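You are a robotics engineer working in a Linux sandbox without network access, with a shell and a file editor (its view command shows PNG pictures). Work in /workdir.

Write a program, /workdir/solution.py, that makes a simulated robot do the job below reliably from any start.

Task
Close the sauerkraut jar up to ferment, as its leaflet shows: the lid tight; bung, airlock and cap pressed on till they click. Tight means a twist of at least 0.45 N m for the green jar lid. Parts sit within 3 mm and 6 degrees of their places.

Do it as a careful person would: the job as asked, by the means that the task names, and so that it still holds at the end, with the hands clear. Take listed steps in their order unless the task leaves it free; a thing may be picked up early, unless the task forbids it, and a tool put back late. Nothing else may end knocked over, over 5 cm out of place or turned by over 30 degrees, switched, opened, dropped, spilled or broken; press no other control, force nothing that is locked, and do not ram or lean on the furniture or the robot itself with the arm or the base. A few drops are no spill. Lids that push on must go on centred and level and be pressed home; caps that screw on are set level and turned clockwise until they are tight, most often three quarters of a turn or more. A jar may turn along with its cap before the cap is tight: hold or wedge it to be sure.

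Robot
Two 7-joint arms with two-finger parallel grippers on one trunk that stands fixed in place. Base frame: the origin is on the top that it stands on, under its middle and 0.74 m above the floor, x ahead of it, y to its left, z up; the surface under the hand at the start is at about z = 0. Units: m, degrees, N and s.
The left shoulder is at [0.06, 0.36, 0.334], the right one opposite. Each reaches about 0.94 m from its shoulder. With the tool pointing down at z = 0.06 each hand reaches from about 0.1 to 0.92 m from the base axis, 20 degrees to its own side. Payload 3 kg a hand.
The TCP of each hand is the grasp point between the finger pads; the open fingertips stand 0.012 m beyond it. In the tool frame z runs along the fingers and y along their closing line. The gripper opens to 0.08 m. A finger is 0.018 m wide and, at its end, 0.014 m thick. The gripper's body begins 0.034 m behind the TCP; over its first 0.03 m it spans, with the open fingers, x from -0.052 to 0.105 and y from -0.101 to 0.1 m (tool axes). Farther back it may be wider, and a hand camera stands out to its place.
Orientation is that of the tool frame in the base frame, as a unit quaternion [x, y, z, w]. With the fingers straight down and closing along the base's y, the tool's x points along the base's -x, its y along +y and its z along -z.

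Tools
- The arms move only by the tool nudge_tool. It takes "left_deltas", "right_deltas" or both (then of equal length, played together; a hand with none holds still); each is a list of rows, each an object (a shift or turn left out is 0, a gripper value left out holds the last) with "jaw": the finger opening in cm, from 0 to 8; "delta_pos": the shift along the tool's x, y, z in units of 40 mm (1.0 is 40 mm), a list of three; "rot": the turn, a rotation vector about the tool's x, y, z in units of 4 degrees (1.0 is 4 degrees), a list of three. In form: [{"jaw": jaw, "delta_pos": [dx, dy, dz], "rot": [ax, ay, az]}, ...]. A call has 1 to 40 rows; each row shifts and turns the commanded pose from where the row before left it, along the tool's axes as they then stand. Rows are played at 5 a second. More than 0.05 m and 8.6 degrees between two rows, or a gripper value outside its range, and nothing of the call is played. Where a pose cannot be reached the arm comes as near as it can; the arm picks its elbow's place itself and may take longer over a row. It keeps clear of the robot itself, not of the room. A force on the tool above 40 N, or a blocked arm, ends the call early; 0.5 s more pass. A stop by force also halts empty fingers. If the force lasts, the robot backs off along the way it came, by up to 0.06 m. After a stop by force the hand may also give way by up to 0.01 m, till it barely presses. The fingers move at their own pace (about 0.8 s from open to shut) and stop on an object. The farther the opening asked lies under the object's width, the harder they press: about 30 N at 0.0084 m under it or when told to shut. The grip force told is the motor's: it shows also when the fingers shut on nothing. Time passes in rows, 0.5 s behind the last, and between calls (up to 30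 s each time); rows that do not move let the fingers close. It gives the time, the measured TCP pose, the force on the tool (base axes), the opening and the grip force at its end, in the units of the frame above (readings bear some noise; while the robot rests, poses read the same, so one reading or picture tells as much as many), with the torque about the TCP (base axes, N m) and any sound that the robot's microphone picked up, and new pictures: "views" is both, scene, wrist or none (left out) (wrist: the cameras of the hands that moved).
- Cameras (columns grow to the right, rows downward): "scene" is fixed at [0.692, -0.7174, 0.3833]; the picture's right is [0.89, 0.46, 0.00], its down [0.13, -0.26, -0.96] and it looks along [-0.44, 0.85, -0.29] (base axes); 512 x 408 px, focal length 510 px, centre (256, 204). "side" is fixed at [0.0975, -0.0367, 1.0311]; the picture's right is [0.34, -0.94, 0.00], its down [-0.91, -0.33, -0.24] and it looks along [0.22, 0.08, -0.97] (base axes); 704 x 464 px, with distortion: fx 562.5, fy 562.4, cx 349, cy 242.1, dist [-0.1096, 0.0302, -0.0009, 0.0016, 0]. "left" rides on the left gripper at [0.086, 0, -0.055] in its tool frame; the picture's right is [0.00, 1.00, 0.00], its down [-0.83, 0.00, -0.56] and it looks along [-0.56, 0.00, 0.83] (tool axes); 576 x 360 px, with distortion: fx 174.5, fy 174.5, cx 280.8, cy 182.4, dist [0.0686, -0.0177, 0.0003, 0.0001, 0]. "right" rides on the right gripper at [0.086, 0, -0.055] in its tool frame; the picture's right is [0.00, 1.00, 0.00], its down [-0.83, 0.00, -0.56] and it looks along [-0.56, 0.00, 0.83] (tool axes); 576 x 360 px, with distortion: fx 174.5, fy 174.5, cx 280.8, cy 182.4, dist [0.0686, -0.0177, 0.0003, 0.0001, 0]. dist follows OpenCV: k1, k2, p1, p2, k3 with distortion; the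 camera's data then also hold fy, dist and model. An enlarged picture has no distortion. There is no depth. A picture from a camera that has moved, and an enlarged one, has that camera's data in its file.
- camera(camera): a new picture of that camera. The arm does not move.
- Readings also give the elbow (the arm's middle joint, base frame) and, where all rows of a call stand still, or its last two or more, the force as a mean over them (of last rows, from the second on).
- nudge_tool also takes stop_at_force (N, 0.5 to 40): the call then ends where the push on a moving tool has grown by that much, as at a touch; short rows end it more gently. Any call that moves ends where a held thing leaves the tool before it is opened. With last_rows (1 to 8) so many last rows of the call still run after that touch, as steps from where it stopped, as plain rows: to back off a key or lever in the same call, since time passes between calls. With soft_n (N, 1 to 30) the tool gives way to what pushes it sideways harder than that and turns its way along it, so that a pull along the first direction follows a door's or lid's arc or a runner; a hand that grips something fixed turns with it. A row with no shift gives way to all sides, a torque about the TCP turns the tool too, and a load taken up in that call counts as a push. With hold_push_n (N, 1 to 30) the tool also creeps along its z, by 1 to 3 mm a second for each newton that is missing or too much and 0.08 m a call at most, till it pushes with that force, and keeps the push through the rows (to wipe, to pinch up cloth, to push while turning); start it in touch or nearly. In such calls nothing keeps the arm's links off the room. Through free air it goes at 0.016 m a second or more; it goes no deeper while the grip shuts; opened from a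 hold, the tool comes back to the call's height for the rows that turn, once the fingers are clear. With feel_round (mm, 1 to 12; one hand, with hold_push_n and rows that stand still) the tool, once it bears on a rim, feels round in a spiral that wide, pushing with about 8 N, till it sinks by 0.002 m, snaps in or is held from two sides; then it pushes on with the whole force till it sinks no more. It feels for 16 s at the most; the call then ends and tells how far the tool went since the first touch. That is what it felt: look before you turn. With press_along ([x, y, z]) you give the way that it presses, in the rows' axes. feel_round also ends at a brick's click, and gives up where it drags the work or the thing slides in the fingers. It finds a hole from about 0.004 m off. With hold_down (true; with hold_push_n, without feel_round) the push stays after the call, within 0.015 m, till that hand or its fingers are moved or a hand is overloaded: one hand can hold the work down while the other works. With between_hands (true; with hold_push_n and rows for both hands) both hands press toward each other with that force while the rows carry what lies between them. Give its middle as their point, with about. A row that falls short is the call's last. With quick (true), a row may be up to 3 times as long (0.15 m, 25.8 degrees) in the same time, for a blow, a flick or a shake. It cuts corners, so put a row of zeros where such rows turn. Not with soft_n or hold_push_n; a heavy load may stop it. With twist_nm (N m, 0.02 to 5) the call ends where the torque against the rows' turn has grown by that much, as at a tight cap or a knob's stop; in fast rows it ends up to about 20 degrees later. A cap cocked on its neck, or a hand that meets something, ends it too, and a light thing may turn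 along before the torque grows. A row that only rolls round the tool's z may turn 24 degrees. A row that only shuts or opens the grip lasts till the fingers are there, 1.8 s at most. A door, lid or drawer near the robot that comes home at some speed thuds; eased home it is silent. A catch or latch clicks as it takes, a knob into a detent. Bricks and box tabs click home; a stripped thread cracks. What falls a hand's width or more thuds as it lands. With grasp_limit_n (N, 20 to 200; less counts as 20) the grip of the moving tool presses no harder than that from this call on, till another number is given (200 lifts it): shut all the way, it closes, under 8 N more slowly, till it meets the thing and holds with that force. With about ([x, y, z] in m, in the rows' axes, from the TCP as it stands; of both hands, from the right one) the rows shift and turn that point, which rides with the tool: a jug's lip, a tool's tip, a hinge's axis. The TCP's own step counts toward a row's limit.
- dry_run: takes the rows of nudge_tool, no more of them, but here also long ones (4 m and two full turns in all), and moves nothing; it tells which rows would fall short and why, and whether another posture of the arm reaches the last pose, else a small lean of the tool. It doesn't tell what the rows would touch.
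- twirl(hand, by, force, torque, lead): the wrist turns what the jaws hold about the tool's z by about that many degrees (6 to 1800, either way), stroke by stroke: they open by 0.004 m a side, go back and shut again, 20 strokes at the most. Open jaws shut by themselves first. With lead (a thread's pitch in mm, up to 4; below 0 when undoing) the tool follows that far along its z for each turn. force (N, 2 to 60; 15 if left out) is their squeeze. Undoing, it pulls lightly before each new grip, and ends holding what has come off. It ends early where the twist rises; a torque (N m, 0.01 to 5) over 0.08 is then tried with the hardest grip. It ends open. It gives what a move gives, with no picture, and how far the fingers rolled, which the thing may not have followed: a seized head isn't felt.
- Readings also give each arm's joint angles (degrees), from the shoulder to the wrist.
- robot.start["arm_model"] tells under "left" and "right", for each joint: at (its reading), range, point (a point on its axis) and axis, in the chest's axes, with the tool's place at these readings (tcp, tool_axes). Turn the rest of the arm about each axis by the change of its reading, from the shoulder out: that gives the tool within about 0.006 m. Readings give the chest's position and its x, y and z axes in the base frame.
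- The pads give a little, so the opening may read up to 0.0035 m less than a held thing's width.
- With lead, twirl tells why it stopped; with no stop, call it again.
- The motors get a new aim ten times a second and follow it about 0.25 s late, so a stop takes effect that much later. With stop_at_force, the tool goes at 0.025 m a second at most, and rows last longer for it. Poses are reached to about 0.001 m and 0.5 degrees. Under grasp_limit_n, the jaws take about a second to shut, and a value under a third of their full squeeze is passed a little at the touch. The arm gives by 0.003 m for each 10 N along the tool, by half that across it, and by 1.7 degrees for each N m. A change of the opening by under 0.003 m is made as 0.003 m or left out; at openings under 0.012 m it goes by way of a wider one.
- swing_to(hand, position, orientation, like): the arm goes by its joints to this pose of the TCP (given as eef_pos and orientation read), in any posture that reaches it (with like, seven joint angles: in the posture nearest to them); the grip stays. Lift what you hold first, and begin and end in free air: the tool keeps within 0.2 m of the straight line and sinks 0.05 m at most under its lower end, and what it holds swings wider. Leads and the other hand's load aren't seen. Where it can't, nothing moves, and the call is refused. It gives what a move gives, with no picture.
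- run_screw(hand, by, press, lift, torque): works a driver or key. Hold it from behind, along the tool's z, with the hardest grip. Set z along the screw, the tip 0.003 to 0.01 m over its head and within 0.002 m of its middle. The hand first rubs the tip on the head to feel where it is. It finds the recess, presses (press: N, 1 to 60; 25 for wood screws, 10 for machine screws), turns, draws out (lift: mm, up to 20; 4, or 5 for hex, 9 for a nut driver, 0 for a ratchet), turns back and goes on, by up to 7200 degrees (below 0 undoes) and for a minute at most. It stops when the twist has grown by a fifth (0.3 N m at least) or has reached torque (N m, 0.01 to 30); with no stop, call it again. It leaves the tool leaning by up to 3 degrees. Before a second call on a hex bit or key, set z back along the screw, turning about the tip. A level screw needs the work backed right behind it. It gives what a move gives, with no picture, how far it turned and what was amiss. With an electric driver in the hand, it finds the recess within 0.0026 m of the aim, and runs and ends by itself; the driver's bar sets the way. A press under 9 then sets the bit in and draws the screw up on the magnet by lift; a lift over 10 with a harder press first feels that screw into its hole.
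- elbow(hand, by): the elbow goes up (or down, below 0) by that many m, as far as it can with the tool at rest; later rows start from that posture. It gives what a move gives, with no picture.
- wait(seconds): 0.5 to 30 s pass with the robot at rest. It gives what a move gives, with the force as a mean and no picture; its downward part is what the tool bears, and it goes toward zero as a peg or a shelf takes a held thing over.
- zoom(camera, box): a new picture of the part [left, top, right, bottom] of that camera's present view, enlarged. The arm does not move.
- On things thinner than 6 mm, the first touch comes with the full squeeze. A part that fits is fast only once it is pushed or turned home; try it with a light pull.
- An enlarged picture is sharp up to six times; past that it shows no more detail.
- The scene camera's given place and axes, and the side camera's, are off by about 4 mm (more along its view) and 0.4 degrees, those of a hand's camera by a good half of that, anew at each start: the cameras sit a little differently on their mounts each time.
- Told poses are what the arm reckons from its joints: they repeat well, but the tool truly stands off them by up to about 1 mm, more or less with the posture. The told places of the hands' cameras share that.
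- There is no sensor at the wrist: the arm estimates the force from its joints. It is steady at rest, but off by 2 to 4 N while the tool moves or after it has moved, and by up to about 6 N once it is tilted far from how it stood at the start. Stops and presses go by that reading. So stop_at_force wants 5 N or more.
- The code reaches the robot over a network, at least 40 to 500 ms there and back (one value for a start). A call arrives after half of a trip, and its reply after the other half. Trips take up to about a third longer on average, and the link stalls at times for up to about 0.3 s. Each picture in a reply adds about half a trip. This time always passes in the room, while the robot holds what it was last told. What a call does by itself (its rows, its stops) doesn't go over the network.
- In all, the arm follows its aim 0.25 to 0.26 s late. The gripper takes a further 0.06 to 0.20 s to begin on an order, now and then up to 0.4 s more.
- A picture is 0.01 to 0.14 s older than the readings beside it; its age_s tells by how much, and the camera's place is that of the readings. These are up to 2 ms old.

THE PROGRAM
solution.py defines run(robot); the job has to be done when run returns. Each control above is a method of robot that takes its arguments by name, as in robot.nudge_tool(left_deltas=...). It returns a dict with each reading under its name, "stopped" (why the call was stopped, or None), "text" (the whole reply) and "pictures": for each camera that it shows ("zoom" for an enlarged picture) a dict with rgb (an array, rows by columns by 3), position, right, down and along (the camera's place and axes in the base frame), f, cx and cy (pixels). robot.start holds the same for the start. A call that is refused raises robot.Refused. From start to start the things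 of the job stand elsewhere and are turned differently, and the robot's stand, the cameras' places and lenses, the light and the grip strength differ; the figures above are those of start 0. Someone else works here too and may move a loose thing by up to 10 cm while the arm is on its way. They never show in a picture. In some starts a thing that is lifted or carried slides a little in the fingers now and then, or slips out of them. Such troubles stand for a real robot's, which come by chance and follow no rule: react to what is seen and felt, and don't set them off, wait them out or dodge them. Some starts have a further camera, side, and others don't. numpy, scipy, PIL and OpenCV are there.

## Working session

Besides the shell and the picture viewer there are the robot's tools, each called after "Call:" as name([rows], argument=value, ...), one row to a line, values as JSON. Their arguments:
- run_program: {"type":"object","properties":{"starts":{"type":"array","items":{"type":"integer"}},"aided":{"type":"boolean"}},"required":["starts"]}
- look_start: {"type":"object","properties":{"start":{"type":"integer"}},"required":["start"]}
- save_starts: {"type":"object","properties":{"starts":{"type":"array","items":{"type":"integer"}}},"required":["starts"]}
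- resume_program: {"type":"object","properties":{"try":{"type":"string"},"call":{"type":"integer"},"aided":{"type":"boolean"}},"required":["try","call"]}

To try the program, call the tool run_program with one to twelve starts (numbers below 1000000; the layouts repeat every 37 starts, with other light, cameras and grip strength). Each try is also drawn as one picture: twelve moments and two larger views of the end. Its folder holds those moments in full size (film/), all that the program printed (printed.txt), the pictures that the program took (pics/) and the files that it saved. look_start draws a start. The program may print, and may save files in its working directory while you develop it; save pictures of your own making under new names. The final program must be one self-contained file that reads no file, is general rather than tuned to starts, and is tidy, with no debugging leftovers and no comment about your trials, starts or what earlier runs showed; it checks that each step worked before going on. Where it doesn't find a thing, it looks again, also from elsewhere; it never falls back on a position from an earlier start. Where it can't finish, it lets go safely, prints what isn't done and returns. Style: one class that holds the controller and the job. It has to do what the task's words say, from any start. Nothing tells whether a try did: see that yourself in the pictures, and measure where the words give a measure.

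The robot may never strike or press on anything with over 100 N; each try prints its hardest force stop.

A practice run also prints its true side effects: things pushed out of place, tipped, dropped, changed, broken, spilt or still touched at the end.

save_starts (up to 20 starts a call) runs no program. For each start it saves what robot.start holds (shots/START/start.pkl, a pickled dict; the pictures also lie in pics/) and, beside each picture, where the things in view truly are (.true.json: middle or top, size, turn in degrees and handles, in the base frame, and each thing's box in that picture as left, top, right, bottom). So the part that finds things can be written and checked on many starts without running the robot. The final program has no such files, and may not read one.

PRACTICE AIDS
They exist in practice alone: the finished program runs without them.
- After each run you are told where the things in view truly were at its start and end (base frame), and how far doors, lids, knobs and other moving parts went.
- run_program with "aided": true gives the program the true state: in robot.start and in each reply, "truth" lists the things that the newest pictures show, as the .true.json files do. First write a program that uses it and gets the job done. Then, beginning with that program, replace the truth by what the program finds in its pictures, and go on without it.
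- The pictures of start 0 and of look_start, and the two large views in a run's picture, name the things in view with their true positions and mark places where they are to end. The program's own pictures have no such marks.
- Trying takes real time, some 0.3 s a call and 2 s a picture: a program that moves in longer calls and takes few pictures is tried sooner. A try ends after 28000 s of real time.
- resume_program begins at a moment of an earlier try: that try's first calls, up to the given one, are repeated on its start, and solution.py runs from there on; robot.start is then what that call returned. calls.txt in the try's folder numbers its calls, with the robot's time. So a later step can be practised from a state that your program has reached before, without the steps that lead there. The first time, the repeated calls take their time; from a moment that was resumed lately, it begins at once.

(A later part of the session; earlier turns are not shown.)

View /workdir/m.png

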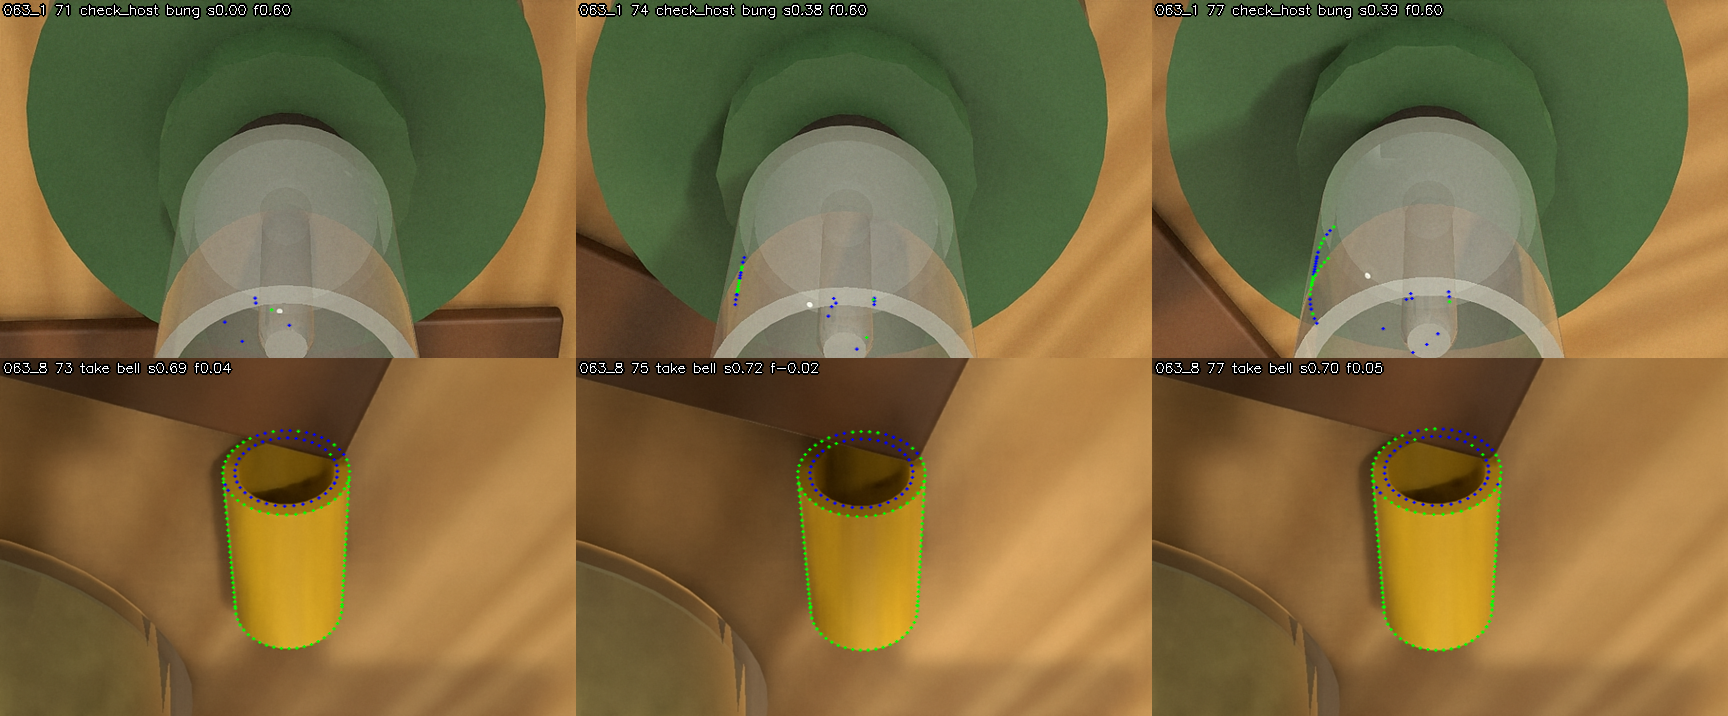

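```bash
cd /workdir; ls; wc -l src/*.py; cat mk.sh; cat src/a_head.py src/b_arm.py
```

```text
ba.pkl
ba.py
dev
fake.py
lg
m.png
m2.png
mk.sh
mkres.py
mksnap.py
mont.py
ov.py
pics
pl.sh
plan.py
rec.py
runs
shots
show.py
sm
solution.py
src
src_old1
src_old2
src_old3
src_old4
start0
t1.py
t10.py
t11.py
t12.py
t13.py
t14.py
t15.py
t16.py
t17.py
t18.py
t19.py
t2.py
t20.py
t21.py
t22.py
t23.py
t24.py
t25.py
t26.py
t27.py
t28.py
t3.py
t4.py
t5.py
t6.py
t7.py
t8.py
t9.py
tr.py
vis.py
   73 src/a_head.py
  120 src/b_arm.py
  142 src/c_shapes.py
  171 src/d_see.py
  289 src/e_move.py
  235 src/f_find.py
  491 src/g_job.py
 1521 total
#!/bin/bash
# mk.sh [extra dev files]: builds solution.py
cd /workdir; cat src/[a-z]_*.py "$@" > solution.py; python -c "import ast;ast.parse(open('solution.py').read())"
"""Closes a sauerkraut jar up to ferment, in the order that its leaflet shows.

The things are found with the hand cameras, by fitting their known shapes to the edges in the
pictures. Grips and arm postures are chosen against a model of all that stands on the table.
Poses are 4 x 4 matrices in the base frame; a part's z axis points up when it is in its place.
Lengths are in metres, except in the tables of shapes (mm); angles are in degrees.
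"""
from types import SimpleNamespace

import cv2
import numpy as np
from scipy.sparse.csgraph import dijkstra
from scipy.spatial import ConvexHull
from scipy.spatial.distance import cdist
from scipy.spatial.transform import Rotation

X, Y, Z = np.eye(3)


def unit(vector):
    return vector / (np.linalg.norm(vector, axis=-1, keepdims=True) + 1e-12)


def shift(offset):
    """The pose, or stack of poses, that shifts by offset."""
    offset = np.asarray(offset, float)
    pose = np.tile(np.eye(4), offset.shape[:-1] + (1, 1))
    pose[..., :3, 3] = offset
    return pose


def turn(axis, degrees):
    """The pose, or stack of poses, that turns about axis."""
    vector = np.radians(np.asarray(degrees, float))[..., None] * axis
    pose = shift(np.zeros_like(vector))
    pose[..., :3, :3] = Rotation.from_rotvec(vector.reshape(-1, 3)).as_matrix().reshape(
        vector.shape + (3,))
    return pose


def turn_of(pose):
    """A pose's rotation vector in degrees."""
    return Rotation.from_matrix(pose[..., :3, :3]).as_rotvec(degrees=True)


def angle_between(first, second):
    return np.degrees(np.arccos(np.clip((unit(first) * unit(second)).sum(-1), -1, 1)))


def swivel(first, second):
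    """The smallest turn that takes one direction to another."""
    return turn(unit(np.cross(first, second) + 1e-9 * X), angle_between(first, second))


def carry(pose, points):
    """Points given in a pose's frame, in the frame that the pose is given in."""
    return points @ np.swapaxes(pose[..., :3, :3], -1, -2) + pose[..., None, :3, 3]


def local(pose, points):
    return (points - pose[:3, 3]) @ np.linalg.inv(pose[:3, :3]).T


def grid(*values):
    """All combinations of the values, as one flat array for each."""
    return [column.ravel() for column in np.meshgrid(*values, indexing='ij')]


def beads(start, end, count):
    """A row of spheres (x, y, z, radius) in mm."""
    return list(np.linspace(start, end, count))


# The arms.
HANDS = ('left', 'right')
OTHER = {'left': 'right', 'right': 'left'}
SHOULDER = {'left': np.array([0.06, 0.36, 0.334]), 'right': np.array([0.06, -0.36, 0.334])}
JOINT_SIGN = {'left': np.array([-1, 1, -1, -1, -1, -1, -1]),
              'right': np.array([1, 1, 1, -1, 1, -1, 1])}
JOINT_ZERO = np.array([0, 0, 0, 0, 0, 180, 0])
JOINT_LOW = np.array([-164, -99, -164, 6, -164, -33, -209])
JOINT_HIGH = np.array([164, 99, 164, 174, 164, 179, 119])
EASY_POSTURE = np.array([25, 0, 0, 130, 0, 55, -45])
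EASY_RANGE = np.array([120, 90, 90, 150, 110, 110, 250])
PARKED = np.array([-65, -20, 0, 135, 0, 65, -45])
UPPER_ARM, FOREARM, ELBOW_OFFSET, WRIST_OFFSET, TOOL_LENGTH = 0.316, 0.384, 0.0825, 0.088, 0.207
LINKS = [shift(X * across) @ turn(X, twist) @ shift(Z * along) for across, twist, along in (
    (0, 0, 0), (0, -90, 0), (0, 90, UPPER_ARM), (ELBOW_OFFSET, 90, 0),
    (-ELBOW_OFFSET, -90, FOREARM), (0, 90, 0), (WRIST_OFFSET, 90, 0))]
FLANGE = shift(Z * TOOL_LENGTH) @ turn(Z, 180)
POINTING_DOWN = turn(Y, 180)
CAMERA = shift([0.086, 0, -0.055]) @ turn(Y, -34.17) @ turn(Z, 90)

# The robot as spheres (x, y, z, radius). A finger is given from its pad's face.
FINGER = np.array(
    [(x, y, z, 2) for x in (-7, 0, 7) for y in (2, 12) for z in (10, 3, -4)]
    + [(0, 12, -14, 10), (0, 16, -26, 11)]) / 1000
PALM = np.array(
    beads((0, -84, -56, 25), (0, 84, -56, 25), 9) + beads((0, -74, -86, 35), (0, 74, -86, 35), 6)
    + [(-39, 0, -54, 21), (-39, 0, -70, 21), (93, 0, -66, 25), (70, 0, -78, 15), (50, 0, -87, 15),
       (0, 0, -125, 50), (0, 0, -160, 52), (48, 48, -125, 26), (48, -48, -125, 26)]) / 1000
LIMBS = {link: np.array(spheres) / 1000 for link, spheres in {
    2: beads((0, 0, -190, 70), (0, 0, -70, 70), 3) + [(82, 45, 0, 70), (82, -45, 0, 70)],
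    4: beads((0, 0, -300, 72), (0, 0, -210, 72), 2) + beads((0, 65, -150, 50), (0, 75, -70, 45), 2)
    + [(0, 55, 0, 70)],
    5: [(0, 0, 0, 65), (88, 30, 0, 62), (88, -10, 0, 60)]}.items()}
COLUMN = np.array(
    beads((0, 0, -190, 135), (0, 0, -70, 105), 3)
    + [(0, 0, 0, 135), (-10, 0, -290, 120), (-80, 0, -290, 120)]) / 1000
BULGES, BULGE_RADIUS = np.outer([0.075, -0.075], Z), 0.125
MAST = np.array(
    beads((10, 0, 100, 45), (-150, 0, 860, 45), 16) + beads((-70, 0, 90, 60), (70, 0, 90, 60), 3)
    + [(0, 0, 30, 60)]) / 1000
# Corners of a finger's dark pad, and the boxes of a finger and the palm that hide a camera's view.
PAD = [(9, 9.4, 9.1), (9, 8.8, -5.7), (-9, 8.2, -5.5), (9, 2, 9.1), (9, 2, -5.7), (-9, 2, -5.5)]
BLINDS = [((-10, 10), (-1.5, 15), (-6, 13)), ((-11.5, 11.5), (7, 28), (-22, -5)),
          ((-11.5, 11.5), (11, 28), (-40, -20)), ((-24, 24), (-50, 100), (-45, -33))]


def arm_frames(hand, joints):
    """The frames of the seven joints and of the tool, for each row of joint angles."""
    frame, frames = shift(SHOULDER[hand]), []
    for link, angle in zip(LINKS, (np.atleast_2d(joints) * JOINT_SIGN[hand] + JOINT_ZERO).T):
        frame = frame @ link @ turn(Z, angle)
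        frames.append(frame)
    return np.stack(frames + [frame @ FLANGE], 1)


def arm_postures(hand, tools, last_joint):
    """The four postures that reach each tool pose with the last joint as given; else nan."""
    def dot(first, second):
        return (first * second).sum(-1, keepdims=True)

    q7 = np.radians(last_joint * JOINT_SIGN[hand][6])[..., None]
    x7, y7, z7 = -tools[..., :3, 0], -tools[..., :3, 1], tools[..., :3, 2]
    x6 = np.cos(q7) * x7 - np.sin(q7) * y7
    span = SHOULDER[hand] - tools[..., :3, 3] + TOOL_LENGTH * z7 + WRIST_OFFSET * x6
    upper, fore = np.hypot(UPPER_ARM, ELBOW_OFFSET), np.hypot(FOREARM, ELBOW_OFFSET)
    postures = []
    with np.errstate(invalid='ignore', divide='ignore'):
        q4 = (np.arccos((upper ** 2 + fore ** 2 - dot(span, span)) / (2 * upper * fore)) - np.pi
              - np.arctan2(ELBOW_OFFSET, UPPER_ARM) - np.arctan2(ELBOW_OFFSET, FOREARM))
        across = ELBOW_OFFSET * (1 - np.cos(q4)) - UPPER_ARM * np.sin(q4)
        along = ELBOW_OFFSET * np.sin(q4) - UPPER_ARM * np.cos(q4) - FOREARM
        a, b = dot(span, x6), -dot(span, z7)
        for wrist in (1, -1):
            q6 = np.arctan2(a, b) + wrist * np.arccos(along / np.hypot(a, b))
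            q6 = (q6 + 0.5) % (2 * np.pi) - 0.5
            z5, x5 = np.sin(q6) * x6 - np.cos(q6) * z7, np.cos(q6) * x6 + np.sin(q6) * z7
            x4 = (span - along * z5) / across
            z4 = np.cross(x4, z5)
            q5 = np.arctan2(-dot(x5, z4), dot(x5, x4))
            x3, z3 = np.cos(q4) * x4 - np.sin(q4) * z5, np.sin(q4) * x4 + np.cos(q4) * z5
            for side in (1, -1):
                q1 = np.arctan2(side * z3[..., 1:2], side * z3[..., :1])
                q2 = side * np.arccos(np.clip(z3[..., 2:], -1, 1))
                q3 = np.arctan2(-side * z4[..., 2:], -side * x3[..., 2:])
                postures.append(np.concatenate(np.broadcast_arrays(q1, q2, q3, q4, q5, q6, q7), -1))
    return (np.degrees(np.stack(postures, -2)) - JOINT_ZERO) * JOINT_SIGN[hand]


def follow(hand, joints, tools):
    """The postures that reach the tool poses from these with the least motion, and the misses."""
    for _ in range(5):
        frames = arm_frames(hand, joints)
        axes = frames[:, :7, :3, 2] * JOINT_SIGN[hand][:, None]
        effects = np.dstack([np.cross(axes, frames[:, 7:, :3, 3] - frames[:, :7, :3, 3]), axes / 5])
        miss = np.c_[tools[:, :3, 3] - frames[:, 7, :3, 3],
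                     np.radians(turn_of(tools @ np.linalg.inv(frames[:, 7]))) / 5]
        gram = np.swapaxes(effects, 1, 2) @ effects + 1e-4 * np.eye(6)
        joints = joints + np.degrees(effects @ np.linalg.solve(gram, miss[..., None]))[..., 0]
    return joints, np.linalg.norm(miss, axis=1)


def strain(joints):
    """What speaks against a posture: joints near their ends, or far from their easy angles."""
    spare = np.minimum(joints - JOINT_LOW, JOINT_HIGH - joints)
    costs = (4 / np.maximum(spare, 1) + ((joints - EASY_POSTURE) / EASY_RANGE) ** 2).sum(-1)
    return np.where(spare.min(-1) > 3, costs, np.inf)


def hand_spheres(opening):
    finger = FINGER + [0, opening / 2, 0, 0]
    return np.vstack([finger, finger * [1, -1, 1, 1], PALM])


def arm_spheres(frames):
    """Middles and radii of the spheres that make up an arm, from the upper arm to the palm."""
    links = {**LIMBS, 7: PALM}
    middles = [carry(frames[:, link], spheres[:, :3]) for link, spheres in links.items()]
    return np.concatenate(middles, 1), np.vstack(list(links.values()))[:, 3]
```

```bash
cd /workdir; cat src/c_shapes.py src/d_see.py
```

```text
# The things. A colour is told against the table's wood, as logarithms of the brightness and of
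# red and blue over green.
CELL, RIM = 0.00025, 0.012
WOOD, DARK_WOOD = (0, 0, 0), (-0.43, 0.04, 0.15)
PAPER, GLARE = (0.32, -0.17, 0.31), (0.8, -0.2, 0.38)
TONES = np.array([[1 / 3, 1 / 3, 1 / 3], [1, -1, 0], [0, -1, 1]])
BOARD = 0.009


def ring(radii, height, count=16):
    """Points on level circles, the circles along the last but one axis."""
    radii, height = np.broadcast_arrays(np.atleast_1d(radii), height)
    return carry(turn(Z, np.arange(count) * 360 / count), np.c_[radii, 0 * radii, height])


def turned(colour, profile, coloured=None):
    """A solid of revolution from its (radius, height) profile, and that of its coloured part."""
    profile, coloured = np.array(profile) / 1000, np.array(coloured or profile) / 1000
    (bore, _), (radius, height) = profile.min(0), profile.max(0)
    mask = np.zeros((int((height + 2 * RIM) / CELL), int((radius + RIM) / CELL)), np.uint8)
    cv2.fillPoly(mask, [np.int32((profile + [0, RIM]) / CELL * 16)], 1, shift=4)
    outside, inside = (cv2.distanceTransform(part, cv2.DIST_L2, 5) for part in (1 - mask, mask))
    hull = ConvexHull(np.vstack([profile, profile * [-1, 1]]) - [0, height / 2])
    rests = [(np.degrees(np.arctan2(abs(across), -along)), -offset)
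             for (across, along, offset), ends in zip(hull.equations, hull.points[hull.simplices])
             if across > -1e-6 and np.linalg.norm(ends[0] - ends[1]) > 0.009]
    rests.sort(key=lambda rest: (1 < rest[0] < 179, rest[0]))
    if radius > height:
        rests.append((np.degrees(np.arcsin(BOARD / radius)), height / 2))
    reach, level = np.hypot(radius, height / 2), height * 0.6
    return SimpleNamespace(
        colour=colour, profile=profile, coloured=coloured, radius=radius, height=height, reach=reach,
        middle=Z * height / 2, table=(outside - inside) * CELL, rests=rests,
        spacing=max((radius - bore) / 5, 0.003), yaws=[0],
        within=ring(bore + (radius - bore) * np.array([0.35, 0.7]), level).reshape(-1, 3),
        around=ring(reach + np.array([0.004, 0.01]), level).reshape(-1, 3))


def block(colour, face, planes, yaws):
    """A convex body: the corners of the face that shows, and its planes (normal, offset)."""
    face, planes = np.array(face) / 1000, np.array(planes, float)
    middle = face.mean(0)
    outline = np.linspace(face, np.roll(face, 1, 0), 6, endpoint=False).reshape(-1, 3) - middle
    return SimpleNamespace(
        colour=colour, face=face, reach=np.linalg.norm(face[0] - middle), middle=middle, table=None,
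        normals=unit(planes[:, :3]), offsets=planes[:, 3] / 1000, spacing=0.012, yaws=yaws,
        within=middle + 0.86 * outline, around=middle + 1.14 * outline)


def board(half):
    return block(DARK_WOOD, [(half, half, 9), (-half, half, 9), (-half, -half, 9), (half, -half, 9)],
                 [(*normal, half) for normal in (X, -X, Y, -Y)] + [(*Z, 9)], np.arange(0, 90, 6))


def distance(shape, points):
    """How far points, given in a shape's frame, lie outside it."""
    if shape.table is None:
        return (points @ shape.normals.T - shape.offsets).max(-1)
    rows, columns = (points[..., 2] + RIM) / CELL, np.hypot(points[..., 0], points[..., 1]) / CELL
    row = np.clip(rows, 0, shape.table.shape[0] - 1)
    column = np.minimum(columns, shape.table.shape[1] - 1)
    near = shape.table[(row + 0.5).astype(int), (column + 0.5).astype(int)]
    return near + np.hypot(rows - row, columns - column) * CELL


SHAPES = {
    'leaflet': block(PAPER, [(-96.5, -210, 3), (-96.5, 210, 3), (55, 210, 265), (55, -210, 265)],
                     [(-262, 0, 151.5, 85), (*X, 97), (*Y, 210), (*-Y, 210), (*Z, 265)],
                     np.arange(-60, 61, 5)),
    'jar': turned((0.05, -0.18, -0.03), [
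        (0, 0), (54, 0), (54, 89.4), (46, 98.6), (46, 118), (42, 118), (42, 98.6), (49.6, 89.4),
        (49.6, 79.5), (0, 79.5)], [(0, 56), (49.6, 56), (49.6, 79.5), (0, 79.5)]),
    'lid': turned((-0.3, -0.52, 0.08), [
        (47.5, 0), (50.4, 0), (50.4, 21.9), (23.6, 21.9), (23.6, 37), (8.8, 37), (8.8, 18), (47.5, 18)]),
    'seal': turned((-0.1, 0.43, -0.19), [
        (37.4, 0), (41.6, 0), (41.6, 7), (45.9, 7), (45.9, 12), (37.4, 12)]),
    'guard': turned((0.52, -0.21, 0.33), [(0, 0), (39, 0), (39, 4), (6, 4), (6, 31), (3.5, 35), (0, 35)]),
    'weight': turned((0, -0.37, 0.5), [(6.9, 0), (34, 0), (34, 11), (13, 11), (13, 28.5), (6.9, 28.5)]),
    'cap': turned((-0.43, 0.7, 0.23), [(18.5, 0), (21, 0), (21, 13), (0, 13), (0, 10), (18.5, 10)]),
    'bell': turned((-0.1, -0.05, -0.59), [(8.5, 0), (10.5, 0), (10.5, 35), (0, 35), (0, 33), (8.5, 33)]),
    'bung': turned((-0.98, -0.15, 0.32), [
        (4.9, 0), (7.2, 0), (8.6, 2.7), (8.6, 13), (12.9, 13), (12.9, 25), (6, 25), (4.9, 23)]),
    'body': turned((0.22, -0.25, 0.4), [
        (0, 0), (3, 0), (4.3, 2), (4.3, 20), (11, 20), (17.9, 24.8), (17.9, 75), (16, 75), (16, 26),
        (0, 26)]),
    'large board': board(125),
    'small board': board(80),
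    'stand': turned(WOOD, [(4.8, 0), (20, 0), (20, 24), (4.8, 24)]),
}


def underside(name, pose):
    """The height of a round thing's lowest point."""
    return carry(pose, ring(*SHAPES[name].profile.T))[..., 2].min()


def step(host, seat, loose, holds, squeeze, press_jaws=None):
    """How a part goes on, in mm.

    seat: the height of its foot over its host's foot when it is home.
    loose: how much higher it stands when the hand has set it on.
    holds: where it can be pinched, as (way off the axis, width, lowest level, highest level).
    press_jaws: for a push fit, the opening with which both fingertips stand on its top."""
    return SimpleNamespace(host=host, seat=seat / 1000, loose=loose / 1000,
                           holds=np.array(holds) / 1000, squeeze=squeeze / 1000,
                           press_jaws=press_jaws and press_jaws / 1000)


STEPS = {
    'guard': step('jar', 80, 0, [(0, 12, 6, 33)], 10),
    'weight': step('guard', 4, 0, [(0, 26, 12, 28.5), (0, 68, 0, 11)], 12),
    'seal': step('jar', 111, 5, [(41.6, 8.5, 4, 12), (-41.6, 8.5, 4, 12)], 10, 72),
    'lid': step('jar', 105, 7.5, [(0, 47.2, 22, 37)], 12),
    'bung': step('lid', 24, 10, [(0, 25.8, 13, 25), (0, 17.2, 2, 13)], 8, 4),
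    'body': step('bung', 5, 8.5, [(0, 35.8, 26, 75)], 4, 20),
    'bell': step('body', 30, 19, [(0, 21, 0, 35)], 4),
    'cap': step('body', 66, 1.5, [(0, 42, 0, 13)], 4, 12),
}
SPINS = turn(Z, np.arange(0, 360, 15))
BLIND, DROP = 0.35, 0.015
KNOB, PITCH, THREAD, TIGHT = 0.0375, 0.005, 540, 0.45
LOOKOUTS = [('right', 0.38, -0.15), ('left', 0.34, 0.28), ('right', 0.3, 0.05), ('right', 0.3, -0.42),
            ('left', 0.3, 0.52), ('right', 0.55, -0.38), ('left', 0.55, 0.45), ('left', 0.45, 0),
            ('left', 0.14, 0.22), ('right', 0.14, -0.22)]


def grips_on(name, off_axis, width, low, high):
    """Tool poses, in a part's frame, at which the pads cover enough of a hold; and their costs."""
    shape = SHAPES[name]
    level, side, tilt = grid(np.arange(low - 0.008, high + 0.008, max((high - low) / 14, 0.001)),
                             np.arange(-2, 3) * 0.003, np.arange(-165, 181, 15))
    grips = shift(np.c_[side, off_axis + 0 * side, level]) @ POINTING_DOWN @ turn(Y, tilt)
    line = carry(np.linalg.inv(grips), np.linspace([0, off_axis, low], [0, off_axis, high], 100))
    covered = (np.abs(line[..., ::2] - [0, 0.0035]) < 0.0085).all(-1).mean(1) * (high - low)
    spheres = hand_spheres(width + 0.002)
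    free = (distance(shape, carry(grips, spheres[:, :3])) > spheres[:, 3]).all(1)
    good = free & (covered > 0.007)
    costs = (0.006 / (np.maximum(covered, 0.007) - 0.004) + 80 * np.abs(side)
             + 4 * (tilt % 90 > 0) + 1.5 * (tilt > 20))
    return grips[good], tilt[good], costs[good]


# Pictures.
def project(view, points):
    """Pixels and depths of points."""
    points = local(view.eye, points)
    depth = np.maximum(points[..., 2], 0.005)
    return points[..., :2] / depth[..., None] * view.focal + view.centre, depth


def rays(view, pixels):
    flat = (pixels - view.centre) / view.focal
    return np.insert(flat, 2, 1, -1) @ view.eye[:3, :3].T


def sample(image, pixels):
    """An image's values at a table of pixels; zero outside it."""
    return cv2.remap(image, np.float32(pixels), None, cv2.INTER_LINEAR)


def likeness(view, wood, colour):
    """For each pixel, from -1 to 1: whether it has this colour rather than a background's."""
    def tones_of(rgb):
        logs = np.log((np.minimum(rgb, 255) + 10) / (wood + 10))
        return np.float32(logs @ TONES.T)

    def odds(typical):
        spread = 0.03 + 0.16 * np.abs(typical)
        spread = np.float32([0.2, *np.maximum(spread[1:], 0.7 * spread[1:].max())])
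        usual = np.vstack([np.add(typical, np.outer([-0.3, 0, 0.3, 0.55], X)),
                           np.average([typical, GLARE], 0, (3, 1))])
        shown = tones_of((wood + 10) * np.exp(usual @ np.linalg.inv(TONES).T) - 10)
        return sum((1 + (((tones - tone) / spread) ** 2).sum(-1) / 6) ** -4 for tone in shown) / 2

    tones = tones_of(shrink(view.rgb))
    backgrounds = {WOOD: 1, DARK_WOOD: 1, PAPER: shrink(view.paper)}
    rivals = sum(share * odds(rival) for rival, share in backgrounds.items() if rival != colour)
    like = 2 / (1 + (rivals + 0.04) / odds(colour)) - 1
    return cv2.resize(np.float32(like), view.free.shape[::-1]) * view.free


def shrink(image):
    return cv2.resize(image, None, fx=0.5, fy=0.5, interpolation=cv2.INTER_AREA)


def silhouette(view, shape, pose):
    """The pixels that a thing's colour covers."""
    if shape.table is None:
        patches = [project(view, carry(pose, shape.face))[0]]
    else:
        mesh = project(view, carry(pose, ring(*shape.coloured.T, 20)))[0]
        patches = np.stack([np.roll(mesh, corner, (0, 1))
                            for corner in ((0, 0), (0, 1), (1, 1), (1, 0))], 2).reshape(-1, 4, 2)
    mask = np.zeros(view.free.shape, np.uint8)
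    for patch in np.int32(np.clip(patches, -9999, 9999)):
        cv2.fillConvexPoly(mask, patch, 1)
    return np.float32(mask)


def slide(view, clues, marks, middle, reach):
    """How far to shift a thing, on its level, so that its marks lie best on a picture's clues."""
    pixel, depth = project(view, middle)
    pad = int(min(reach * view.focal / depth, 160) / 2) + 1
    sums = cv2.matchTemplate(np.pad(clues, ((pad, pad), (pad, pad), (0, 0))), marks, cv2.TM_CCORR)
    ray = rays(view, pixel + 2 * (np.array(cv2.minMaxLoc(sums)[3]) - pad))
    eye = view.eye[:3, 3]
    return sums.max(), shift(eye + ray * (middle - eye)[2] / min(ray[2], -0.05) - middle)


def edge_field(rgb):
    """Strength and direction of the colour edges, as a vector at twice the normal's angle."""
    smooth = cv2.GaussianBlur(rgb, (0, 0), 1.1)
    level = cv2.GaussianBlur(rgb.mean(-1), (0, 0), 6)[..., None] + 30
    gx, gy = (cv2.Sobel(smooth, -1, *order) / 8 / level for order in ((1, 0), (0, 1)))
    field = np.dstack([(gx * gx - gy * gy).sum(-1), 2 * (gx * gy).sum(-1)])
    return cv2.GaussianBlur(field, (0, 0), 0.8) / 0.015 ** 2


def edge_normals(view, points, tangents):
    """Pixels, depths and normals of edge points, and the normals at twice their angle."""
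    pixels, depth = project(view, points)
    nx, ny = (unit(project(view, points + 1e-4 * tangents)[0] - pixels) @ [[0, 1], [-1, 0]]).T
    return pixels, depth, np.c_[nx, ny], np.c_[nx * nx - ny * ny, 2 * nx * ny]


def nearest_edges(view, points, tangents, reach):
    """For points on a model's edges: the picture's edge within reach pixels across each.

    Gives the way in space in which each point is seen to be off, by how much in metres and in
    pixels, and how clear that edge is."""
    pixels, depth, normals, doubled = edge_normals(view, points, tangents)
    steps = np.arange(-reach - 1, reach + 2)
    field = sample(view.field, pixels[:, None] + steps[:, None] * normals[:, None])
    strength = np.sqrt(np.maximum((field * doubled[:, None]).sum(-1), 0))
    before, here, after = strength[:, :-2], strength[:, 1:-1], strength[:, 2:]
    clear = ((here >= before) & (here > after)) * here / (here + 1)
    best = np.arange(len(points)), (clear * np.exp(-(steps[1:-1] / reach) ** 2)).argmax(1)
    between = (after - before)[best] / np.maximum(2 * (2 * here - before - after)[best], 1e-6)
    offsets = steps[1:-1][best[1]] + np.clip(between, -0.5, 0.5)
    lean = -(normals * (pixels - view.centre)).sum(1) / view.focal
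    ways = np.c_[normals, lean] @ view.eye[:3, :3].T
    return ways, offsets * depth / view.focal, offsets, clear[best]


def wire_edges(segments, count=20):
    """Points and tangents along straight edges."""
    points = np.linspace(segments[:, 0], segments[:, 1], count + 2, axis=1)[:, 1:-1]
    return points.reshape(-1, 3), np.repeat(unit(segments[:, 1] - segments[:, 0]), count, 0)


def round_edges(shape, eye):
    """Points and tangents on the rims and flanks of a solid that are seen from eye."""
    spacing = max(shape.radius, shape.height / 2) / 12
    points, tangents = [], []
    for (r, z), (next_r, next_z) in zip(shape.profile, np.roll(shape.profile, -1, 0)):
        around = np.linspace(0, 2 * np.pi, int(2 * np.pi * r / spacing), endpoint=False)
        points.append(np.c_[r * np.cos(around), r * np.sin(around), z + 0 * around])
        tangents.append(np.c_[-np.sin(around), np.cos(around), 0 * around])
        if next_z > z:
            graze = (r + (next_r - r) / (next_z - z) * (eye[2] - z)) / (np.hypot(*eye[:2]) + 1e-9)
            for side in (1, -1) if abs(graze) < 1 else ():
                around = np.arctan2(eye[1], eye[0]) + side * np.arccos(graze)
                ends = np.outer([r, next_r], [np.cos(around), np.sin(around), 0])
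                ends[:, 2] = z, next_z
                flank = wire_edges(ends[None], int(np.hypot(next_r - r, next_z - z) / spacing))
                points.append(flank[0])
                tangents.append(flank[1])
    points, tangents = np.vstack(points), np.vstack(tangents)
    steps = np.linspace(0.15, 1, 45) ** 2 * np.hypot(2 * shape.radius, shape.height)
    sights = points[:, None] + steps[:, None] * unit(eye - points)[:, None]
    seen = distance(shape, sights).min(1) > -1.2 * CELL
    return points[seen], tangents[seen]


def pad_edges(opening):
    """The edges of the dark finger pads that a hand's own camera sees."""
    corners = np.array(PAD) / 1000 + opening / 2 * Y
    one = corners[[[0, 1], [1, 2], [0, 3], [1, 4], [2, 5]]]
    return wire_edges(np.vstack([one, one * [1, -1, 1]]), 12)


def fit_edges(view, edges, guess, middle, slack, reaches, axes=np.eye(3)):
    """Moves a model from its guessed pose till its edges lie on the picture's.

    edges(pose) gives the points and tangents that show. slack tells how far the model's middle
    may be off along the axes, and how far it may be turned about them. Gives the pose, and how
    well the picture bears out each point."""
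    pose, frame = guess, np.kron(np.eye(2), axes.T)
    stiffness = frame.T @ np.diag(np.r_[slack[:3], np.radians(slack[3:])] ** -2.0) @ frame
    for reach in reaches:
        points, tangents = edges(pose)
        if len(points) < 12:
            return pose, np.zeros(1)
        for _ in range(3):
            pivot = carry(pose, middle[None])[0]
            strayed = np.r_[pivot - carry(guess, middle[None])[0],
                            np.radians(turn_of(pose @ np.linalg.inv(guess)))]
            ways, misses, offsets, clear = nearest_edges(view, points, tangents, reach)
            rows = np.c_[ways, np.cross(points - pivot, ways)]
            pixel = np.linalg.norm(pivot - view.eye[:3, 3]) / view.focal
            step = np.zeros(6)
            for _ in range(3):
                left = (misses - rows @ step) / pixel / max(reach / 2.5, 0.8)
                weights = clear / (1 + left ** 2) ** 2 * 60 / len(points) / (pixel ** 2 + 1e-4 ** 2)
                step = np.linalg.solve(rows.T * weights @ rows + stiffness,
                                       rows.T * weights @ misses - stiffness @ strayed)
            move = (shift(pivot + step[:3]) @ turn(unit(step[3:]), np.degrees(np.linalg.norm(step[3:])))
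                    @ shift(-pivot))
            pose, points, tangents = move @ pose, carry(move, points), tangents @ move[:3, :3].T
    offsets, clear = nearest_edges(view, points, tangents, 2)[2:]
    return pose, np.minimum(clear * 2, 1) * np.exp(-(offsets / 2) ** 2)
```

```bash
cd /workdir; cat src/e_move.py
```

```text
class Fermenter:
    """The controller and the job."""

    class Trouble(Exception):
        """A step did not work."""

    def __init__(self, robot):
        self.robot = robot
        self.reading = robot.start
        self.lens = dict(robot.start['pictures'])
        self.camera = {hand: CAMERA for hand in HANDS}
        self.wood = {}
        self.poses = {}
        self.stack = []
        self.load = None
        self.hand = None
        self.shunned = {hand: [] for hand in HANDS}
        self.unseen_height = 0.27
        self.settled = True
        self.clicked = False
        self.thread_left = THREAD
        self.random = np.random.default_rng(0)

    # ----- Readings and plain moves -----

    def call(self, control, **arguments):
        self.reading = getattr(self.robot, control)(**arguments)
        self.settled = control == 'wait'
        self.clicked |= any(sound in self.reading['text'] for sound in ('snap', 'click'))
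        if self.load and not self.holds(self.load.hand, self.load.width):
            self.lose_load()
        return self.reading

    def holds(self, hand, width):
        """Whether the fingers press on something of about this width."""
        return (-0.01 < self.opening(hand) - width < 0.003 and self.opening(hand) > 0.003
                and self.reading[f'{hand}_grip_force'] > 3)

    def lose_load(self):
        """Notes that the load has fallen: onto its seat if it hung over it, else onto the table."""
        name, pose = self.load.name, self.placed()[self.load.name]
        if self.off_seat(name)[0] < 0.01:
            self.poses[name] = self.seat(name, STEPS[name].loose)
            self.stack.append(name)
        else:
            self.poses[name] = shift(Z * (BOARD / 2 - underside(name, pose))) @ pose
        self.load = None
        raise self.Trouble(f'the {name} has slipped out of the fingers')

    def tool(self, hand):
        pose = shift(self.reading[f'{hand}_eef_pos'])
        pose[:3, :3] = Rotation.from_quat(self.reading[f'{hand}_orientation']).as_matrix()
        return pose

    def joints(self, hand):
        return np.array(self.reading[f'{hand}_joint angles'])

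    def opening(self, hand):
        return self.reading[f'{hand}_opening']

    def force(self, hand):
        return np.array(self.reading[f'{hand}_ft_force'])

    def twist(self, hand):
        return self.reading[f'{hand}_torque'][2]

    def play(self, hand, rows, **options):
        """Plays rows till their end or a stop; tells whether they were stopped."""
        for first in range(0, len(rows), 40):
            if self.call('nudge_tool', **{f'{hand}_deltas': rows[first:first + 40]},
                         **options)['stopped']:
                return True
        return False

    def rows_to(self, hand, target, step):
        way = np.linalg.inv(self.tool(hand)) @ target
        offset, rotation = way[:3, 3], turn_of(way)
        count = int(max(np.linalg.norm(offset) / step, np.linalg.norm(rotation) / 6)) + 1
        turns = Rotation.from_rotvec(np.outer(np.arange(count), rotation / count), degrees=True)
        return [{'delta_pos': (part / count / 0.04).tolist(), 'rot': (rotation / count / 4).tolist()}
                for part in turns.inv().apply(offset)]

    def glide(self, hand, target, step=0.015, **options):
        """Moves the tool along a straight line; tells whether it was stopped."""
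        return self.play(hand, self.rows_to(hand, target, step), **options)

    def set_jaws(self, hand, opening):
        for _ in range(2):
            if not self.play(hand, [{'jaw': float(np.clip(opening * 100, 0, 8))}]):
                return

    def lift(self, hand, height):
        self.glide(hand, shift(Z * height) @ self.tool(hand))

    def lean_on(self, hand, newtons, roll=0):
        """One small step toward a push of so many newtons straight down; tells if it was stopped.

        The arm sags outward under the load, which would tip the jar. So the step leans toward
        the shoulder, and gives way to what pushes it sideways. A roll follows the lid's thread."""
        force, tool = self.force(hand), self.tool(hand)
        inward = unit((SHOULDER[hand] - tool[:3, 3]) * [1, 1, 0])
        depth = np.clip((newtons - force[2]) * 0.00015, -0.003, 0.0025)
        step = depth * (0.2 * inward - Z) + force * [0.00006, 0.00006, 0] - PITCH * roll / 360 * Z
        row = {'delta_pos': (step @ tool[:3, :3] / 0.08).tolist(), 'rot': [0, 0, roll / 8]}
        return self.play(hand, [row, row])

    def bear_on(self, hand, newtons):
        """Pushes down in small steps till the push is that hard, or something clicks home."""
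        for _ in range(20):
            if self.clicked or self.force(hand)[2] > newtons - 2 or self.lean_on(hand, newtons):
                return

    # ----- Room to move in -----

    def gap(self, points, skip=()):
        """How far points are from the table and the things on it."""
        gap = points[..., 2] - self.unseen_height
        low = points[..., 2] < 0.4
        nearest, points = gap[low], points[low]
        for name, pose in self.poses.items():
            if name not in skip:
                nearest = np.minimum(nearest, distance(SHAPES[name], local(pose, points)))
        gap[low] = nearest
        return gap

    def hand_room(self, tools, opening, skip=()):
        spheres = hand_spheres(opening)
        return (self.gap(carry(tools, spheres[:, :3]), skip) - spheres[:, 3]).min(-1)

    def arm_room(self, hand, frames, other_joints=None, leeway=0):
        """How far an arm keeps from the things and from the robot itself.

        A swing has to keep well away from the arm's own column; straight moves have some leeway."""
        def between(middles, radii, spheres):
            gaps = cdist(middles.reshape(-1, 3), spheres[:, :3]) - spheres[:, 3]
            return (gaps.min(1).reshape(len(middles), -1) - radii).min(1)

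        middles, radii = arm_spheres(frames)
        other = OTHER[hand]
        other_frames = arm_frames(other, self.joints(other) if other_joints is None else other_joints)
        other_middles, other_radii = arm_spheres(other_frames)
        fingers = hand_spheres(self.opening(other))[:-len(PALM)]
        others = np.vstack([MAST, COLUMN + [*SHOULDER[other], 0]]
                           + [np.c_[points, other_radii] for points in other_middles]
                           + [np.c_[carry(tool, fingers[:, :3]), fingers[:, 3]]
                              for tool in other_frames[:, 7]])
        limbs = slice(3, -len(PALM))
        shoulder = np.linalg.norm(carry(frames[:, 1], BULGES)[:, :, None] - middles[:, None, 7:], axis=-1)
        return np.min([
            (self.gap(middles[:, limbs]) - radii[limbs]).min(1),
            between(middles, radii, others),
            between(middles[:, 3:], radii[3:], COLUMN + [*SHOULDER[hand], -leeway]),
            (shoulder - BULGE_RADIUS + leeway - radii[7:]).min((1, 2))], 0)

    def travel_room(self, hand, joints):
        frames = arm_frames(hand, joints)
        room = np.min([self.arm_room(hand, frames), frames[:, 7, 2, 3] - 0.06,
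                       self.hand_room(frames[:, 7], self.opening(hand))], 0)
        if self.load and self.load.hand == hand:
            rings = ring(*SHAPES[self.load.name].profile.T)
            points = carry(frames[:, 7] @ self.load.pose, rings.reshape(-1, 3))
            room = np.minimum(room, self.gap(points).min(-1))
        return room

    def best_posture(self, hand, tracks, costs, other_joints=None):
        """The cheapest of the tracks of tool poses that the arm can follow, clear of everything.

        Gives its cost, its index and the posture at its first pose."""
        index = np.flatnonzero(np.isfinite(costs))
        last_joint = np.arange(JOINT_LOW[6] + 9, JOINT_HIGH[6] - 6, 6.0)
        first = arm_postures(hand, tracks[index, :1], last_joint).reshape(-1, 7)
        index = np.repeat(index, 4 * len(last_joint))
        costs = costs[index] + np.nan_to_num(np.abs(first - self.joints(hand)).max(1)) / 150
        costs += sum(3 * (np.abs(first - joints).max(1) < 25) for joints in self.shunned[hand])
        ranks = costs + strain(first)
        order = np.argsort(ranks)[:np.isfinite(ranks).sum()]
        for begin in range(0, min(len(order), 1500), 150):
            tried = order[begin:begin + 150]
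            joints, worst = first[tried], 0
            for tools, leeway in zip(np.swapaxes(tracks[index[tried]], 0, 1), (0, 0.03)):
                joints, miss = follow(hand, joints, tools)
                room = self.arm_room(hand, arm_frames(hand, joints), other_joints, leeway)
                here = (strain(joints) + (np.abs(joints - first[tried]).max(1) / 60) ** 2
                        + 0.008 / (np.abs(room) + 0.004))
                worst = np.maximum(worst, np.where((room > 0) & (miss < 0.001), here, np.inf))
            totals = costs[tried] + worst
            if np.isfinite(totals).any():
                best = tried[totals.argmin()]
                return totals.min(), index[best], first[best]
        raise self.Trouble(f'the {hand} arm has no posture for this')

    def route(self, hand, goal):
        """Postures between which the arm can swing clear of everything, the goal last."""
        def spare(postures):
            margins = at_ends + 0.0002 * cdist(postures, [start, goal])
            return self.travel_room(hand, postures) - np.minimum(margins.min(1), 0.012)

        start = self.joints(hand)
        at_ends = self.travel_room(hand, np.array([start, goal])) - 0.003
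        stops = np.linspace(start, goal, 5)
        tools = shift(np.outer([0.04, 0.1, 0.2], Z))[:, None] @ arm_frames(hand, stops)[:, 7]
        raised = arm_postures(hand, tools, stops[:, 6])
        raised = raised[np.abs(raised - stops[:, None]).max(-1) < 70]
        for spread in (8, 20, 40, 30) if at_ends[1] > -0.003 else ():
            loose = np.repeat(np.vstack([stops, raised]), 3, 0)
            nodes = np.vstack([raised, loose + self.random.normal(0, spread, loose.shape)])
            nodes = nodes[((nodes > JOINT_LOW + 4) & (nodes < JOINT_HIGH - 8)).all(1)]
            nodes = np.vstack([start, goal, nodes[spare(nodes) > 0.01]])
            lengths, free = cdist(nodes, nodes) + 30, set()
            for _ in range(150):
                before = dijkstra(lengths, indices=0, return_predecessors=True)[1]
                if before[1] < 0:
                    break
                path = [1]
                while path[0]:
                    path.insert(0, before[path[0]])
                for leg in sorted(set(zip(path, path[1:])) - free):
                    ends = nodes[list(leg)]
                    steps = np.linspace(*ends, int(np.ptp(ends, axis=0).max() / 2) + 2)
                    if spare(steps).min() < 0:
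                        lengths[leg] = lengths[leg[::-1]] = 0
                        break
                    free.add(leg)
                else:
                    return nodes[path[1:]]
        self.shunned[hand].append(goal)
        raise self.Trouble(f'the {hand} arm has no free way')

    def swing(self, hand, goal):
        """Goes to a posture by the joints, in shorter legs where a long one is refused."""
        stops, stride = list(self.route(hand, goal)), 70
        for _ in range(60):
            way = stops[0] - self.joints(hand)
            legs = int(np.abs(way).max() / stride) + 1
            joints = self.joints(hand) + way / legs
            tool = arm_frames(hand, joints)[0, 7]
            try:
                self.call('swing_to', hand=hand, position=tool[:3, 3].tolist(),
                          orientation=Rotation.from_matrix(tool[:3, :3]).as_quat().tolist(),
                          like=joints.tolist())
            except self.robot.Refused:
                stride = np.abs(way / legs).max() / 2.2
                if stride < 4:
                    break
                continue
            if self.reading['stopped']:
                raise self.Trouble(self.reading['stopped'])
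            stops = stops[legs == 1:]
            if not stops:
                return
        self.shunned[hand].append(goal)
        raise self.Trouble(f'the {hand} arm does not swing there')

    def park(self, hand):
        if np.abs(self.joints(hand) - PARKED).max() > 10:
            self.swing(hand, PARKED)

    # ----- Pictures -----

    def eye(self, hand):
        return self.tool(hand) @ self.camera[hand]

    def picture(self, hand, middle, radius):
        """An enlarged picture of what lies within radius of a point."""
        if not self.settled:
            self.call('wait', seconds=0.5)
        lens, eye = self.lens[hand], self.eye(hand)
        size = np.array(lens['rgb'].shape[1::-1])
        points = local(eye, middle) + radius * np.array([X, -X, Y, -Y, Z, -Z])
        rays = np.clip(points[:, :2] / np.maximum(points[:, 2:], 0.01), -1.5, 1.5)
        bend = np.polyval([*lens['dist'][1::-1], 1], np.minimum((rays ** 2).sum(1), 2))
        pixels = np.clip(lens['f'] * rays * bend[:, None] + [lens['cx'], lens['cy']], 0, size)
        half = size / 2 * np.clip((np.ptp(pixels, axis=0) / size).max(), 1 / 6, 1)
        centre = np.clip((pixels.min(0) + pixels.max(0)) / 2, half, size - half)
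        box = [int(round(value)) for value in (*(centre - half), *(centre + half))]
        shot = self.robot.zoom(camera=hand, box=box)['pictures']['zoom']
        return self.view(hand, shot)

    def stand_back(self, hand, middle, span, heights, headings, slants=(5, 22, 38), skip=()):
        """Brings a camera to where it has a free view of a point from about this far."""
        heading, height, slant, far = grid(headings, heights, slants, (1, 1.3))
        sights = shift(middle) @ turn(Z, heading) @ turn(Y, height - 90) @ shift(np.outer(far * span, Z))
        tools = sights @ POINTING_DOWN @ turn(Y, slant) @ shift(-CAMERA[:3, 3])
        line = middle + np.linspace(0.1, 0.8, 12)[:, None] * (sights[:, None, :3, 3] - middle)
        hidden = np.clip(1 - self.gap(line, skip).min(1) / 0.02, 0, 3)
        costs = np.where(self.hand_room(tools, self.opening(hand)) > 0.02, 2 * hidden + 3 * far, np.inf)
        self.park(OTHER[hand])
        self.swing(hand, self.best_posture(hand, tools[:, None], costs)[2])
```

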